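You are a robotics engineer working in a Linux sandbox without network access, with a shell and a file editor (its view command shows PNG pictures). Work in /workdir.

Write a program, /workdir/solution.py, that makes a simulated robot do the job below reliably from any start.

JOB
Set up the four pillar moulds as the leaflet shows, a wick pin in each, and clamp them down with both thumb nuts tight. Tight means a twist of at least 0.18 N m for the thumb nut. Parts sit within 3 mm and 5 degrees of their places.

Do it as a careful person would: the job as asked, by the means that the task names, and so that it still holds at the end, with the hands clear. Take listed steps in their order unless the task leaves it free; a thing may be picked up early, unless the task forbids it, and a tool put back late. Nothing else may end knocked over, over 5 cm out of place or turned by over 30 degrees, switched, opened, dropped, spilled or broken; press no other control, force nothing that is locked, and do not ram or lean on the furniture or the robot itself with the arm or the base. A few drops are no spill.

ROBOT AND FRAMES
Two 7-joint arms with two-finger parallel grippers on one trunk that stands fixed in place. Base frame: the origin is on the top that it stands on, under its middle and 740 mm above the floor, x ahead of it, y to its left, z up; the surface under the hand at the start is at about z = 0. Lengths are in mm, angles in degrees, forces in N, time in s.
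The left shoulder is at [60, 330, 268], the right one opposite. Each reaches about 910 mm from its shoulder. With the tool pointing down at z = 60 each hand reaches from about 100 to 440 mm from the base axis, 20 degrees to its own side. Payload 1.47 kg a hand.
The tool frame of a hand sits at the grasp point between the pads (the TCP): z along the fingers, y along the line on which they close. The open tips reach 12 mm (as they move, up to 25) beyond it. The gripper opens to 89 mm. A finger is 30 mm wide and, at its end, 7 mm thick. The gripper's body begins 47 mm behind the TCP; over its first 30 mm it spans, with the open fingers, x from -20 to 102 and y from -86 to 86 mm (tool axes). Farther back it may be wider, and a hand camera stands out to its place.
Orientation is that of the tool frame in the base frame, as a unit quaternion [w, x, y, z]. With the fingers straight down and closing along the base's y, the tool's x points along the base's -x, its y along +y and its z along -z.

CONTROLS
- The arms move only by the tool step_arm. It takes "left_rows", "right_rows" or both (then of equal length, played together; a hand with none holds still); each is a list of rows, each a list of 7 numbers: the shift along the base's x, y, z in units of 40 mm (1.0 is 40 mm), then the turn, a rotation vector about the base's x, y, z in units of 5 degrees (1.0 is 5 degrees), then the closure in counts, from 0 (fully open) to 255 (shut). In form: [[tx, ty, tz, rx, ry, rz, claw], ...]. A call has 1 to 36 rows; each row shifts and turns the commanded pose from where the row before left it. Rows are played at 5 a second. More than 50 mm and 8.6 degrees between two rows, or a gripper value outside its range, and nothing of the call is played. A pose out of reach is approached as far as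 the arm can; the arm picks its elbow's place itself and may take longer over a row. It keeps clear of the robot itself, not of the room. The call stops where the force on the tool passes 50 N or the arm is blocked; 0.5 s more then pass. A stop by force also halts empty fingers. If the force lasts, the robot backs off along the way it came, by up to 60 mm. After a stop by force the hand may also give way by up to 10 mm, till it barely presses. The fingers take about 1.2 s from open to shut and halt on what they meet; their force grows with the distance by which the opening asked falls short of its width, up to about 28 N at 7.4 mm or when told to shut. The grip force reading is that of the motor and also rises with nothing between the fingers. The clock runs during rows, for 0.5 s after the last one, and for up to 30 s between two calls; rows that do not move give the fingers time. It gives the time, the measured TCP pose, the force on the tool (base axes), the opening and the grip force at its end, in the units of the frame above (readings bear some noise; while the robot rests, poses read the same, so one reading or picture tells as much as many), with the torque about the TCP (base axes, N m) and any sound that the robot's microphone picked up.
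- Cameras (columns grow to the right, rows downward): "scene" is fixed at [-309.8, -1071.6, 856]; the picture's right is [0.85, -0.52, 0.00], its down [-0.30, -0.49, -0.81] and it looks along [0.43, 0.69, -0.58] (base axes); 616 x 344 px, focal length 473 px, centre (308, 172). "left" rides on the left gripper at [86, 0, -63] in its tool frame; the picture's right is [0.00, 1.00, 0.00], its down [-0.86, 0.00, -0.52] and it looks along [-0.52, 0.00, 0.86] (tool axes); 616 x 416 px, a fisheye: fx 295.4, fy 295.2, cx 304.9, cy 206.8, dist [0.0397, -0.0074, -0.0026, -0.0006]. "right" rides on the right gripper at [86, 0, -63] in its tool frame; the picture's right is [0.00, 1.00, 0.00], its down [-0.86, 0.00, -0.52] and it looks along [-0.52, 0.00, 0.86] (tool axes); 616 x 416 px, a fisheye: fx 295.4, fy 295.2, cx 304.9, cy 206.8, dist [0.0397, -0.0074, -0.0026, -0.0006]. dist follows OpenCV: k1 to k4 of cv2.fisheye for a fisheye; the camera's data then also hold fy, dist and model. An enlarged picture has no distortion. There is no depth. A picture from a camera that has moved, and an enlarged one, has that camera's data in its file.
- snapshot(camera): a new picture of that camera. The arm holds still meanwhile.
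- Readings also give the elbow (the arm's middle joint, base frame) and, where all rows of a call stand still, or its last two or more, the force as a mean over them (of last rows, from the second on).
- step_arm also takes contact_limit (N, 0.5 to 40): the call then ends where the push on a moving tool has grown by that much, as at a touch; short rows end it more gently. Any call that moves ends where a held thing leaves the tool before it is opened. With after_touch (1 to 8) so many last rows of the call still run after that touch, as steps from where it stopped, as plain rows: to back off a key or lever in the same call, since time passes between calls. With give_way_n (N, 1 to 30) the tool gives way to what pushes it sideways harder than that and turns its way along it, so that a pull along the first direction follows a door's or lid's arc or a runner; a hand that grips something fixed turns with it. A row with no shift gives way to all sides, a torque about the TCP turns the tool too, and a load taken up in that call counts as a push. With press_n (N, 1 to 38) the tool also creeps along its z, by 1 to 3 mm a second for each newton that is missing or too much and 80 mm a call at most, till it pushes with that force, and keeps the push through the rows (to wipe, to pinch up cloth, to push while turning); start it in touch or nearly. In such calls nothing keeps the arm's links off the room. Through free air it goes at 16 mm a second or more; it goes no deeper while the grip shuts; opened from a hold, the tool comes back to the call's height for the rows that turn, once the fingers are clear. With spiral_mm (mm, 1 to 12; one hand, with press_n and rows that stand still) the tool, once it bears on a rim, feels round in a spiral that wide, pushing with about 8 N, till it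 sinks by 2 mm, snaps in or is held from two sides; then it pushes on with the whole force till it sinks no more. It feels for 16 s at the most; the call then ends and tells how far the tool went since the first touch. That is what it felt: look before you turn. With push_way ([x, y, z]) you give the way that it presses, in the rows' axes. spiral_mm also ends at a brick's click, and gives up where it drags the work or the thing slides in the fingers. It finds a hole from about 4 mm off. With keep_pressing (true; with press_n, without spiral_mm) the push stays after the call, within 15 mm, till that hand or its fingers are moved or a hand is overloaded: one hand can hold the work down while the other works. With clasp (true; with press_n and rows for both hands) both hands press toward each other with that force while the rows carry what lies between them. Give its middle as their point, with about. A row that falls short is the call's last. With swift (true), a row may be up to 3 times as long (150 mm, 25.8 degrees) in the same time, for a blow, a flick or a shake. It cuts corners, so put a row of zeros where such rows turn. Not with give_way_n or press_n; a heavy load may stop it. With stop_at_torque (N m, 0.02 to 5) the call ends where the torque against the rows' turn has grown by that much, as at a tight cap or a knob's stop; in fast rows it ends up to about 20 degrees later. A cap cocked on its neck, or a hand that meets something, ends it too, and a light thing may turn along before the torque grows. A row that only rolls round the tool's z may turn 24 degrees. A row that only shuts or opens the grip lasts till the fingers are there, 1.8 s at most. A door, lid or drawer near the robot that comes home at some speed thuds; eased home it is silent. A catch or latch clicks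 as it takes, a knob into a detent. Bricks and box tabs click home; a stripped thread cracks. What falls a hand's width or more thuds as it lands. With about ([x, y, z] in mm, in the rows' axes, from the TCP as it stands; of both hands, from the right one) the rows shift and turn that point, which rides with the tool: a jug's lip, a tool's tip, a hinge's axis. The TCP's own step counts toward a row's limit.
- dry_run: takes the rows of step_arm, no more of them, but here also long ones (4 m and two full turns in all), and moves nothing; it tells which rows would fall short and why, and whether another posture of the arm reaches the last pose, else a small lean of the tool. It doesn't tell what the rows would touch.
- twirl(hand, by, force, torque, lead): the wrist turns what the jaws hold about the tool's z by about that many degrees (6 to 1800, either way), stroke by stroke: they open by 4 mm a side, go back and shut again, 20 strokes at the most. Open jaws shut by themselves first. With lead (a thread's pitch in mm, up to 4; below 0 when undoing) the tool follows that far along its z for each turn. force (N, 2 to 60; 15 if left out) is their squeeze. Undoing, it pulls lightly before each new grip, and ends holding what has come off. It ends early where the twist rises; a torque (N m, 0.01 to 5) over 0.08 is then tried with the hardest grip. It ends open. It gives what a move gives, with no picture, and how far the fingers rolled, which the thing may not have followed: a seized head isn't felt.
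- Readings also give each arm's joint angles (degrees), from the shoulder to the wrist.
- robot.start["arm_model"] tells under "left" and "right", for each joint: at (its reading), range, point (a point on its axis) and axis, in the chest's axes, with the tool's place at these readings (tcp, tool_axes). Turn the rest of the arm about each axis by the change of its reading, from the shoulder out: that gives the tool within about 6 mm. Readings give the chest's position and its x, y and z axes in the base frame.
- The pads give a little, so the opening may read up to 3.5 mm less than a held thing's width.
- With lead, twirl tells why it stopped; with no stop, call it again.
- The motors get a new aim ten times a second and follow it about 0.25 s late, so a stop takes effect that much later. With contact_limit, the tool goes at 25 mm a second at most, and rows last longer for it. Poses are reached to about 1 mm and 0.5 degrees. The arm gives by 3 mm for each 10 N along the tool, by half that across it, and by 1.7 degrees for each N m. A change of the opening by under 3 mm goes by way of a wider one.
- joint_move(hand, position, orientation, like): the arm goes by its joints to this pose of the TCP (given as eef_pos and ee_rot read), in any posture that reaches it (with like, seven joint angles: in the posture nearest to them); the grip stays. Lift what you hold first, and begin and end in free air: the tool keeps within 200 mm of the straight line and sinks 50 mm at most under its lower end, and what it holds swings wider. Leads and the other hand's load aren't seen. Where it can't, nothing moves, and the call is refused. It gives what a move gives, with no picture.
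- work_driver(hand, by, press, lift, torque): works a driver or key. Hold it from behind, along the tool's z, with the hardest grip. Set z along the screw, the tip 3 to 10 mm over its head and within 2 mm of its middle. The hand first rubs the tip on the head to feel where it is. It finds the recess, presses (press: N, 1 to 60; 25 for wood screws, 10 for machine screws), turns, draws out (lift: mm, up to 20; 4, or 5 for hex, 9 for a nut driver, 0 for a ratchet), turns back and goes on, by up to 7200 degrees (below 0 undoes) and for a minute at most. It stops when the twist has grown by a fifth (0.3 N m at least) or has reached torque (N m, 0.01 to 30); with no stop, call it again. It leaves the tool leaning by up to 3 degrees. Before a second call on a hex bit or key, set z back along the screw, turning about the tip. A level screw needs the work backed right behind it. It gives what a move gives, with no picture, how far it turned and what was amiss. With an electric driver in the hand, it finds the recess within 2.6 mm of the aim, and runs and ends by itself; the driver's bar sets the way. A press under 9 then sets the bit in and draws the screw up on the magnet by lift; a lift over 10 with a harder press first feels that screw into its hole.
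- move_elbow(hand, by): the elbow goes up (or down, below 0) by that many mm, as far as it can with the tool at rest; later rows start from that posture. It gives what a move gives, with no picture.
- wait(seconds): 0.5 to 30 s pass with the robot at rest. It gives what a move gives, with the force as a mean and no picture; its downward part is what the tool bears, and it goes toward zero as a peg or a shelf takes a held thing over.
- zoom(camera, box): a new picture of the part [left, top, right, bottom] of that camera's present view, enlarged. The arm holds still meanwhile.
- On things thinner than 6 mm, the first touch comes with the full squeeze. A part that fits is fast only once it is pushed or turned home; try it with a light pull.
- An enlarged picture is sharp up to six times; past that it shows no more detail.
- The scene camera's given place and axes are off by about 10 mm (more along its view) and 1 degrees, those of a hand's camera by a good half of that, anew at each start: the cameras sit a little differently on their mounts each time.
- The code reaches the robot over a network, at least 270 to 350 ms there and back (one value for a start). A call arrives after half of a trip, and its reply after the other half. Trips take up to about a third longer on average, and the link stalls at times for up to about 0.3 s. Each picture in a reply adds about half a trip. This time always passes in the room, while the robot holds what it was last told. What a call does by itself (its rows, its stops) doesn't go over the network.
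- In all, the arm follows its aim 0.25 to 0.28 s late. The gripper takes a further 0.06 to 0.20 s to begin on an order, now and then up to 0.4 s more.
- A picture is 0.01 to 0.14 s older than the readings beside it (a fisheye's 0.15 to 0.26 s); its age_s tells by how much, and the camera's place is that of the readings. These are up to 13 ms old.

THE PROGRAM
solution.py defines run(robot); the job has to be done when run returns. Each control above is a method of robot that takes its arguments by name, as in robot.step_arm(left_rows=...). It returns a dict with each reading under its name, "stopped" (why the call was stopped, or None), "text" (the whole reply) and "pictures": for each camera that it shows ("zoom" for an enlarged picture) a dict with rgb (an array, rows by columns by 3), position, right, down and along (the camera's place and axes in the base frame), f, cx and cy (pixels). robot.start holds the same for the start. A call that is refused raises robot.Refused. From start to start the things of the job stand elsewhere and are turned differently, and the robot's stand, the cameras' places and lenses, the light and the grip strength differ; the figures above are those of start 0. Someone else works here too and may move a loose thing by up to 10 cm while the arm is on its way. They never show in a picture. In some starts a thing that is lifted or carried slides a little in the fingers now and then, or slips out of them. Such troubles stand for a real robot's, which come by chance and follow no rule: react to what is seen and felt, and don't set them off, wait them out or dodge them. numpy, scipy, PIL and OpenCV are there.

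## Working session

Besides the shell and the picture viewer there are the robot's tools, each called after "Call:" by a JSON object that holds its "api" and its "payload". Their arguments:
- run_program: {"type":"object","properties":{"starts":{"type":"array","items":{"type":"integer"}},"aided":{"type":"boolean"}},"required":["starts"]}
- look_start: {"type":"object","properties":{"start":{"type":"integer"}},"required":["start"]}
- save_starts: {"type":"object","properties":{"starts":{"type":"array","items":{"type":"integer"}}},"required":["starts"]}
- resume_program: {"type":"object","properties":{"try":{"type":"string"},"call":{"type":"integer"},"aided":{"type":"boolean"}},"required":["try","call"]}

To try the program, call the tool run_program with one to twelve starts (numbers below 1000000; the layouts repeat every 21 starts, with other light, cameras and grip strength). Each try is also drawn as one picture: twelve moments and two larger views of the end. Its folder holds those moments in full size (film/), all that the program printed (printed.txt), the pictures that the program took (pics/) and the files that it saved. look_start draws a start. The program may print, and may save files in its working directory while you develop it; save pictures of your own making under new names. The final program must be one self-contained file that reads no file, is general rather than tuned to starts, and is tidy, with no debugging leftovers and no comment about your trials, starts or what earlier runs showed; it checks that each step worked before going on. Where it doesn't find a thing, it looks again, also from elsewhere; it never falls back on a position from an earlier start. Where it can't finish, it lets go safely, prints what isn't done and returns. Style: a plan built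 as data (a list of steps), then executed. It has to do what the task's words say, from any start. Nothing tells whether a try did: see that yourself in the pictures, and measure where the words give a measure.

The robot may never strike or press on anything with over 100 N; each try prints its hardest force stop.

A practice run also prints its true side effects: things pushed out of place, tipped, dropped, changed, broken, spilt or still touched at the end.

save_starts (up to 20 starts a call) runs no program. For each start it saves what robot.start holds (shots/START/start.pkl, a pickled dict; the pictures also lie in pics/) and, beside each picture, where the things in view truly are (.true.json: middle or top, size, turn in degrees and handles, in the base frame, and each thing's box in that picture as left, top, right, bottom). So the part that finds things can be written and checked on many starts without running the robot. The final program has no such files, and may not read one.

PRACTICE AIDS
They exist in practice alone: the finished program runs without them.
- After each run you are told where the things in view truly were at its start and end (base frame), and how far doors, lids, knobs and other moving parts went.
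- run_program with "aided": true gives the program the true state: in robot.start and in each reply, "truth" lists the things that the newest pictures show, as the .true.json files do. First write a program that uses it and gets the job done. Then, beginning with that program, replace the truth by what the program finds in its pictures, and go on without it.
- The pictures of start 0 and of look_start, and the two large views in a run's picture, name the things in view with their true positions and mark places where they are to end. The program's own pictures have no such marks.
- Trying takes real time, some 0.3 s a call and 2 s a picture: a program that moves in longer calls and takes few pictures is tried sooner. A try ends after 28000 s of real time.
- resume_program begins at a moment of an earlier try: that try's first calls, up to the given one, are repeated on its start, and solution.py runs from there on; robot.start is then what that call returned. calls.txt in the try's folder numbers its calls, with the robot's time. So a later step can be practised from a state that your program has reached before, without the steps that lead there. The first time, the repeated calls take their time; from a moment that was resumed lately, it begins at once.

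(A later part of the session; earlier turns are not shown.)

```bash
cd /workdir; wc -l src/*.py; ls runs | tail -30
```

```text
   154 src/a_geometry.py
   247 src/b_kit.py
    42 src/c_hand.py
   247 src/d_vision.py
   234 src/e_arm.py
   328 src/f_survey.py
   298 src/g_scene.py
   288 src/h_hands.py
    77 src/i_survey.py
   421 src/j_job.py
    85 src/k_plan.py
  2421 total
022_start44
022_start46
022_start47
022_start48
022_start50
022_start54
025_start100
025_start103
025_start65
025_start77
025_start85
025_start86
025_start88
025_start89
025_start90
025_start92
025_start95
025_start97
026_start101
026_start106
026_start107
026_start128
026_start77
026_start84
026_start87
026_start91
026_start93
026_start94
026_start96
026_start99
```

```bash
cd /workdir; cat src/j_job.py
```

```text
# ----------------------------------------------------------------- the steps

SUPPORT = {"pin": "foot", "tube": "foot", "cap": "tube"}
TIGHT = 0.28         # N m, well over the 0.18 that count as tight
SEATED = 2.2         # a part that is no higher than this over its seat is home


def sits_on(pose, seat, slack=1.0):
    """Whether a part at this pose is down on a seat, which may have been pushed along a little."""
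    return max(apart(pose.at, seat.at) / 6, abs(pose.at[2] - seat.at[2]) / 2.2, pose.lean / 3.5) < slack


class Job:
    """The state of the work, and the actions that the plan's steps name."""

    def __init__(self, robot):
        self.scene = Scene()
        self.hands = Hands(robot, self.scene)
        self.filled = {}         # the part in each place, by its kind and that place
        self.lost = []           # parts that have to be found again
        self.vouched = []        # parts that were studied closely during this step

    def seat(self, kind, place):
        along = 0 if kind == "bar" else place if kind == "nut" else RECESS_AT[place]
        return self.scene.plate.pose @ Pose([along, 0, SEAT_Z[kind]])

    def loose(self):
        return [part for part in self.scene.parts if part not in self.filled.values() and part is not self.hands.load]

    def exposed(self):
        """The parts that no other covers."""
        stacks = {place: part for (_, place), part in self.filled.items()}
        return self.loose() + list(stacks.values())

    def vacate(self, part):
        self.filled = {key: other for key, other in self.filled.items() if other is not part}

    def move_plate(self, pose):
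        change = pose @ self.scene.plate.pose.inverse()
        for part in [self.scene.plate, *self.filled.values()]:
            part.pose = change @ part.pose

    def move_stud(self, along, at):
        """Take the plate to lie with one stud at this place, and the other as near to its own as can be."""
        direction = unit((at - self.scene.plate.pose.apply([-along, 0, 0])) * [1, 1, 0]) * np.sign(along)
        self.move_plate(Pose(at * [1, 1, 0] - along * direction, turn_z(heading(direction))))

    def presence(self, part, views, span=3):
        """How well a part shows where it is thought to be; 1 if these views do not show that place."""
        freedoms = [*FLAT, TURN_Z] if part.kind in ("plate", "bar") or not part.upright else FLAT
        found = fit(part.shape, part.pose, nearest_views(views, part.pose, 3), freedoms, [span, span, 1][:len(freedoms)],
                    self.scene.blocks([part]))
        return found.quality if found.share > 0.5 else 1.0

    def review(self, view, target):
        """Make sure that the parts round one that is about to be taken have not been moved."""
        for part in self.loose():
            if part is not target and part not in self.vouched and apart(part.pose.at, target.pose.at) < 180:
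                quality = self.presence(part, [view])
                log("review", part, quality, quiet=quality > 0.5, view=view if quality < 0.5 else None, items=[(part.shape, part.pose)])
                if quality < 0.25:
                    raise Astray(part)

    # -- finding again

    def study(self, part, distant=()):
        """Look closely at a part from several sides to see just how it lies; tells whether it is there at all."""
        hands, side = self.hands, "left" if part.middle[1] > 0 else "right"
        points, along = part.outline(part.pose), np.concatenate(part.hulls())[:, 0]
        if part.kind == "bar":
            looks = [(points[along * end > 90], part.pose.yaw + flank * np.array([90, 60, 120, 30, 150]))
                     for end, flank in ((-1, 1), (1, 1), (1, -1), (-1, -1))]
        else:
            looks = [(points, heading(part.middle - SHOULDER[side]) + angle + np.array([0, 25, -25]))
                     for angle in np.array([60, 180, 300]) + (0, 40, -40)[self.vouched.count(part) % 3]]
        close, wide = [], []
        for points, yaws in looks:
            hands.use(side)
            view = hands.look_at(np.vstack([points + 12, points - 12]), yaws, 140)
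            if view:
                close.append(view)
                wide.append(hands.arm.snapshot())
        views = close if len(close) > 1 else close + nearest_views(distant, part.pose)
        found = lie_of(part, views, self.scene.blocks_near(part, part.middle))
        for view in close:
            log("study", part, found.pose.at, found.pose.yaw, found.pose.lean, found.quality, found.share, view=view, items=[(part.shape, found.pose)])
        lying = part.kind in ("pin", "tube") and found.pose.lean > 20        # other straight edges may pass for that
        if found.quality < SURE + 0.12 * lying or found.share < (0.2 if part.kind == "bar" else 0.5) \
                or part.kind in RINGS and not has_its_colour(part, found.pose, views):
            return False
        part.pose = found.pose
        self.vouched.append(part)
        self.scene.carve(wide)
        self.scene.clutter.forget([Block(part.middle, 30, 0)] if part.kind == "bar" else part.blocks())
        return True

    def search(self, part, views, free, tried):
        """Study the places where a part may be, but for those `tried` before; tells whether it was found."""
        was, known = part.pose, [other for other in self.scene.parts if other not in self.lost]
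        stayed = part in self.filled.values() or self.presence(part, views) > 0.35
        for poses in (lambda: [was] * stayed, lambda: likely_poses(part, views, known, free)[:4]):
            for part.pose in poses():
                if all(name != str(part) or np.linalg.norm(at - part.middle) > 10 for name, at in tried):
                    if self.study(part, views) and not any(other.coincides(part) for other in known):
                        if np.linalg.norm(part.middle - part.middle_at(was)) > 4 or part.pose.lean > 6:
                            self.vacate(part)
                        return True
                    tried.append((str(part), part.middle))
        part.pose = was
        return False

    def follow_plate(self, views):
        """Find the plate anew, in case it has been pushed along with all that stands on it."""
        plate = self.scene.plate
        poses = [plate.pose] + [pose for pose, *_ in guesses(plate, views, True) if abs(wrap(pose.yaw - plate.pose.yaw)) < 90]
        fits = [fit(PLATE_OUTLINE, pose, nearest_views(views, plate.pose), ways(pose, *"xyZ"), spans, guesses=3)
                for pose in poses for spans in ([4, 4, 1], [24, 16, 6])]
        found = max(fits, key=lambda found: found.quality - 0.002 * apart(found.pose.at, plate.pose.at))
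        shift = np.linalg.norm(plate.outline(found.pose) - plate.outline(plate.pose), axis=1).max()
        log("plate", found.pose.at, found.pose.yaw, fits[0].quality, found.quality, found.points, shift)
        if found.quality > SURE and found.points > 150 and shift > 4:
            self.move_plate(found.pose)

    def look_again(self):
        """Find the parts that have gone astray, and any other that is no longer in its place."""
        scene, views, tried = self.scene, [], []
        for twist, count in ((0, 4), (35, 16), (-35, 16)):
            views += station_views(self.hands, twist, self.lost[0].middle, count)
            self.follow_plate(views)
            self.lost += [part for part in self.exposed() if part not in self.lost and self.presence(part, views) < 0.35]
            self.lost = [part for part in self.lost if part is not scene.plate]
            log("again", [str(part) for part in self.lost])
            free = (MAP[..., 0] > -100) & (clear_of_leaflet(scene.leaflet, MAP) > 14)
            if twist >= 0:
                free &= scene.clutter.distance(MAP) > 2
            for part in list(self.lost):
                if self.search(part, views, free, tried) or part in self.filled.values():
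                    self.lost.remove(part)
            if not self.lost:
                return
        raise Stuck(f"the {self.lost[0]} is nowhere to be seen")

    def recover(self, trouble):
        """Get the hand free and the picture of the scene right after something went wrong."""
        hands = self.hands
        if isinstance(trouble, Astray) and trouble.part not in self.lost:
            self.lost.append(trouble.part)
        if hands.load and not hands.holds_on():
            at = hands.load_pose.at
            hands.load.pose = Pose([*at[:2], self.scene.floor(at)], turn_z(hands.load_pose.yaw))
            self.lost = [hands.load] + [part for part in self.lost if part is not hands.load]
            hands.load = None
        hands.withdraw()
        if hands.load:
            hands.put_aside()
        if self.lost:
            self.look_again()
        else:
            hands.park()

    # -- fetching

    def take(self, grasp):
        self.hands.take(grasp, self.review, 0.2 if grasp.part in self.vouched else 0.5)

    def fetch(self, kind, colour, seat):
        """Take a loose part of this kind, by a grasp that also suits its seat; gives the tool pose there."""
        hands = self.hands
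        parts = [part for part in self.loose() if part.kind == kind and part.colour in (None, colour)]
        for _ in range(8):
            strays = [part for part in self.loose() if self.is_on_plate(part)]
            if strays:
                self.shift(strays)
                continue
            if kind == "bar" and not self.study(parts[0]):
                raise Astray(parts[0])
            tilts = (0,) if kind == "nut" else [tilt for tilt in TILTS if abs(tilt) <= 20]
            options = [grasps(self.scene, part, seat, tilts, hands.side) for part in parts if part.upright]
            options = min(filter(None, options), key=lambda options: options[0].cost, default=None)
            grasp = options and options[0].cost < 45 and hands.approach(options)
            if grasp:
                self.take(grasp)
                return grasp.drop
            self.shift(parts)
        raise Trouble(f"no grasp brings the {parts[0]} to its place")

    def is_on_plate(self, part):
        plate = self.scene.plate
        return part is not plate and plate.blocks()[0].beside(part.outline(part.pose)).min() < 0

    def in_the_way(self, part):
        """The neighbours of a part that keep the fingers from it."""
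        def has_grasp(gone):
            return bool(grasps(self.scene.without(gone), part, None, TILTS[::2], self.hands.side))

        near = [other for other in self.exposed() if other.kind != "plate" and other is not part
                and min(block.beside(part.middle) for block in other.blocks()) < 130]
        if not near or not has_grasp(near):
            return []
        for other in sorted(near, key=lambda other: (other in self.loose(), -apart(other.middle, part.middle))):
            if has_grasp([one for one in near if one is not other]):
                near.remove(other)
        return near

    def shift(self, parts, make_room=True):
        """Stand one of these parts on a free spot, where it is easier to take; or else one that is in their way."""
        hands = self.hands
        options = [grasps(self.scene, part, None, TILTS, hands.side) for part in parts]
        for choice in sorted(filter(None, options), key=lambda options: options[0].cost):
            grasp = hands.approach(choice)
            if grasp:
                self.take(grasp)
                self.vacate(grasp.part)
                hands.put_aside()
                if not grasp.part.upright and not self.study(grasp.part):
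                    raise Astray(grasp.part)
                return
        neighbours = make_room and self.in_the_way(parts[0])
        if not neighbours:
            raise Astray(parts[0], "is out of the fingers' reach")
        self.shift(neighbours, False)

    def study_studs(self):
        """Look closely at the tops of both studs, and take the plate's place from them."""
        hands = self.hands
        hands.use("left" if self.scene.of_kind("bar")[0].pose.at[1] > 0 else "right")
        for along in (-STUD_AT, STUD_AT):
            top = self.scene.plate.pose @ Pose([along, 0, STUD_TOP])
            points = top.apply([[10, 10, 0], [-10, -10, 0], [10, -10, -24], [-10, 10, -24]])
            view = hands.look_at(points, tool_yaw(hands.arm.pose) + np.array([0, 45, -45, 90, -90, 180]), 60)
            found = fit(STUD_SHAPE, top, [view] if view else [], FLAT, [6, 6], guesses=3)
            log("stud", found.pose.at - top.at, found.quality, view=view, items=[(STUD_SHAPE, found.pose)])
            if found.quality < 0.45:
                raise Astray(self.scene.plate)
            self.move_stud(along, found.pose.at)

    # -- setting in

    def find_seat(self, kind, place):
        """The seat's pose, as a picture from over it shows what the part goes into."""
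        seat, plate = self.seat(kind, place), self.scene.plate
        if kind == "bar":
            return seat
        support = self.filled.get((SUPPORT.get(kind), place), plate)
        shape, pose = (STUD_SHAPE, seat.shifted(UP * (STUD_TOP - seat.at[2]))) if kind == "nut" else (support.shape, support.pose)
        view = self.hands.look_past_load(Pose([*seat.at[:2], ENTRY_Z[kind]]).apply(36 * np.vstack([np.eye(3), -np.eye(3)]) * [1, 1, 0.5]))
        blocks = [block for block in self.scene.blocks([self.hands.load, support]) if not block.is_under(seat.at)]
        found = fit(shape, pose, [view], FLAT, [6, 6], blocks, guesses=3)
        log("seat", found.pose.at - pose.at, found.quality, found.points, view=view, items=[(shape, found.pose)])
        if found.quality < 0.45:
            raise Astray(support)
        if kind == "nut":
            self.move_stud(place, found.pose.at)
        elif support is plate:
            self.move_plate(plate.pose.shifted(found.pose.at - pose.at))
        else:
            support.pose = found.pose
            return Pose([*support.pose.at[:2], seat.at[2]], seat.axes)
        return self.seat(kind, place)

    def bring(self, kind, place, drop):
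        """Carry the load over its seat and let it down till it touches; gives the seat."""
        hands, arm, seat = self.hands, self.hands.arm, self.seat(kind, place)
        stack = max([ENTRY_Z[kind]] + [block.top for block in self.scene.blocks([hands.load]) if block.is_under(seat.at)])

        def over(height):
            return hands.tool_for(seat, drop).shifted(UP * (height - seat.at[2]))

        high = over(max(stack + 30, 95))          # lower down, a stud may hide the load
        if apart(arm.pose.at, high.at) < 12:
            arm.move(Pose([*arm.pose.at[:2], high.at[2]], arm.pose.axes), high, stride=25)
        else:
            hands.travel(high)
        hands.measure_load()
        if not rated(self.scene, hands.load, arm.side, [over(seat.at[2] + 1)], 3, seat.at):
            raise Trouble(f"the {hands.load} has slid too far in the fingers")
        arm.move(over(stack + 30))
        seat = self.find_seat(kind, place)
        ready = over(ENTRY_Z[kind] + 4)
        arm.move(over(stack + 27), over(ENTRY_Z[kind] + 20), stride=25)
        if not arm.feel(ready, 5):
            arm.settle(ready)
            log("ready", arm.pose.at - ready.at, turn_between(ready.axes, arm.pose.axes))
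            arm.feel(over(seat.at[2] - (30 if kind == "pin" else 6)), 5, 2.5)
        log("touch", arm.pose.at - over(seat.at[2]).at, arm.reading("ft_force"))
        return seat

    def push_home(self, seat, search):
        """Tell whether the load is on its seat, after a light push and, if allowed, a search by touch."""
        hands, arm, kind = self.hands, self.hands.arm, self.hands.load.kind

        def gap():
            return hands.load_pose.at[2] - seat.at[2]

        for _ in range(3):
            if gap() > SEATED / 2 and arm.reading("ft_force")[2] < 5:
                arm.still(4, press_n=8, push_way=[0, 0, -1])
                log("press", gap(), arm.reading("ft_force"))
        entered = gap() < ENTRY_Z[kind] - SEAT_Z[kind] - 1
        if gap() > SEATED and (search or entered):
            arm.still(2, press_n=10, spiral_mm=2 if entered else 3, push_way=[0, 0, -1])
            log("spiral", gap(), arm.reading("ft_force"), self.hands.link.readings["stopped"])
        if not hands.holds_on():
            raise Astray(hands.load)
        return -5 < gap() <= (10 if kind == "bar" else SEATED)

    def confirm(self, part, seat):
        """See that a part which was let go stands on its seat."""
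        hands, points, views = self.hands, part.outline(seat), []
        blocks = self.scene.blocks_near(part, seat.at)
        for angle, slack in ((0, 0.7), (70, 0.9), (-140, 1)):
            if part.kind == "bar":
                view = hands.look_at(points, [seat.yaw + 90, seat.yaw - 90], 110 + angle / 3) and hands.arm.snapshot()
            else:
                view = hands.look_at(points, [tool_yaw(hands.arm.pose) + angle]) if angle else hands.arm.zoom(points)
            views += [view] if view else []
            found = fit(part.shape, part.pose, views, [*FLAT, SHIFT_Z, TURN_X, TURN_Y], [4, 4, 3, 0, 0], blocks, 4)
            log("check", found.pose.at - seat.at, found.pose.lean, found.quality, view=view, items=[(part.shape, found.pose)])
            if found.quality > SURE and sits_on(found.pose, seat, slack):
                part.pose = fit(part.shape, seat, views, FLAT, [4, 4], blocks, 3).pose if part.kind != "bar" else seat
                return
        if found.quality < 0.7:
            raise Astray(part)
        part.pose = found.pose
        raise Trouble(f"the {part} is not on its seat")

    def insert(self, kind, place):
        """Fetch a part and put it on its seat, where the hand still holds it; gives the part and the seat."""
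        drop = self.fetch(kind, place, self.seat(kind, place))
        part = self.hands.load
        for attempt in range(4):
            seat = self.bring(kind, place, drop)
            if self.push_home(seat, attempt > 0):
                return part, Pose(seat.at, turn_z(self.hands.load_pose.yaw))
        raise Trouble(f"the {part} would not go in")

    def set_in(self, kind, place):
        """Put a part of this kind in its place, unless one turns out to sit there."""
        for part in self.loose():
            if part.kind == kind and part.colour in (None, place) and sits_on(part.pose, self.seat(kind, place)):
                self.filled[kind, place] = part
                return
        if kind == "bar":
            self.study_studs()
        part, seat = self.insert(kind, place)
        self.hands.let_go()
        part.pose = seat
        self.confirm(part, seat)
        self.filled[kind, place] = part

    # -- the nuts

    def gauge(self, place):
        """Find the nut under the open fingers from two sides; gives how far it stands over the bar."""
        arm, nut = self.hands.arm, self.filled["nut", place]
        points = np.vstack([nut.outline(nut.pose) + 5 * way for way in (-1, 1)])
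        arm.lift_elbow()
        views = [arm.zoom(points)]
        roll = arm.reading("joint angles")[6] * JOINT_SIGNS[arm.side][6]
        arm.play(arm.rows_along([arm.pose.nudged(TURN_Z * np.copysign(100, roll))]))
        views.append(arm.zoom(points))
        found = fit(nut.shape, nut.pose, views, [*FLAT, SHIFT_Z], [6, 6, 6], guesses=3)
        for view in views:
            log("gauge", found.pose.at - nut.pose.at, found.pose.at[2], found.quality, view=view, items=[(nut.shape, found.pose)])
        if found.quality < 0.45:
            raise Astray(nut)
        self.move_stud(place, found.pose.at)
        nut.pose = found.pose
        return nut.pose.at[2] - CLAMPED_Z

    def go_to_nut(self, place):
        """Bring the open fingers over a nut on its stud, unless they are round it."""
        hands, nut = self.hands, self.filled["nut", place]
        if not hands.arm or apart(hands.arm.pose.at, nut.pose.at) > 8 or hands.arm.pose.at[2] > nut.top + 30:
            options = grasps(self.scene, nut, None, (0,), hands.side)
            if not options or not hands.approach(options):
                raise Trouble("the fingers cannot get at the nut")
            self.gauge(place)

    def turn_nut(self, place, degrees, **options):
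        """Put the fingers round a nut and turn it; tells why that stopped, if it did, and how far it has yet to go."""
        arm, nut = self.hands.arm, self.filled["nut", place]
        grip = grip_pose(nut, Pose(nut.pose.at, turn_z(tool_yaw(arm.pose))), GRIP_Z["nut"], 0)
        arm.feel(grip, 6)
        arm.settle(grip, 0.5)
        arm.lift_elbow()
        return arm.twirl(degrees, **options) or "", self.gauge(place)

    def screw_on(self, kind, place):
        """Put a nut on its stud and start it on the thread."""
        nut, seat = self.insert(kind, place)
        nut.pose, self.hands.load = seat, None
        self.filled[kind, place] = nut
        self.hands.arm.twirl(450)
        self.gauge(place)

    def run_down(self, kind, place):
        """Screw a nut down till it all but meets the bar; alone, it would lever the other end up."""
        self.go_to_nut(place)
        gap = self.filled[kind, place].pose.at[2] - CLAMPED_Z
        for _ in range(8):
            if gap < 1.1:
                return
            stopped, gap = self.turn_nut(place, min(900, 360 * (gap - 0.6) / PITCH))
            bound = "twist" in stopped or "too hard" in stopped
            if bound and gap > 3:
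                _, gap = self.turn_nut(place, -400)
            elif bound:
                return
        raise Trouble("the nut does not run down its thread")

    def tighten(self, kind, place):
        self.go_to_nut(place)
        for attempt in range(4):
            stopped, gap = self.turn_nut(place, 720, torque=TIGHT)
            slipped_at = re.search(r"about ([\d.]+) N m", stopped)
            if gap < 2 and ("torque asked for" in stopped or attempt > 1 and slipped_at and float(slipped_at[1]) > 0.21):
                return
        raise Trouble("the nut does not come tight")
```

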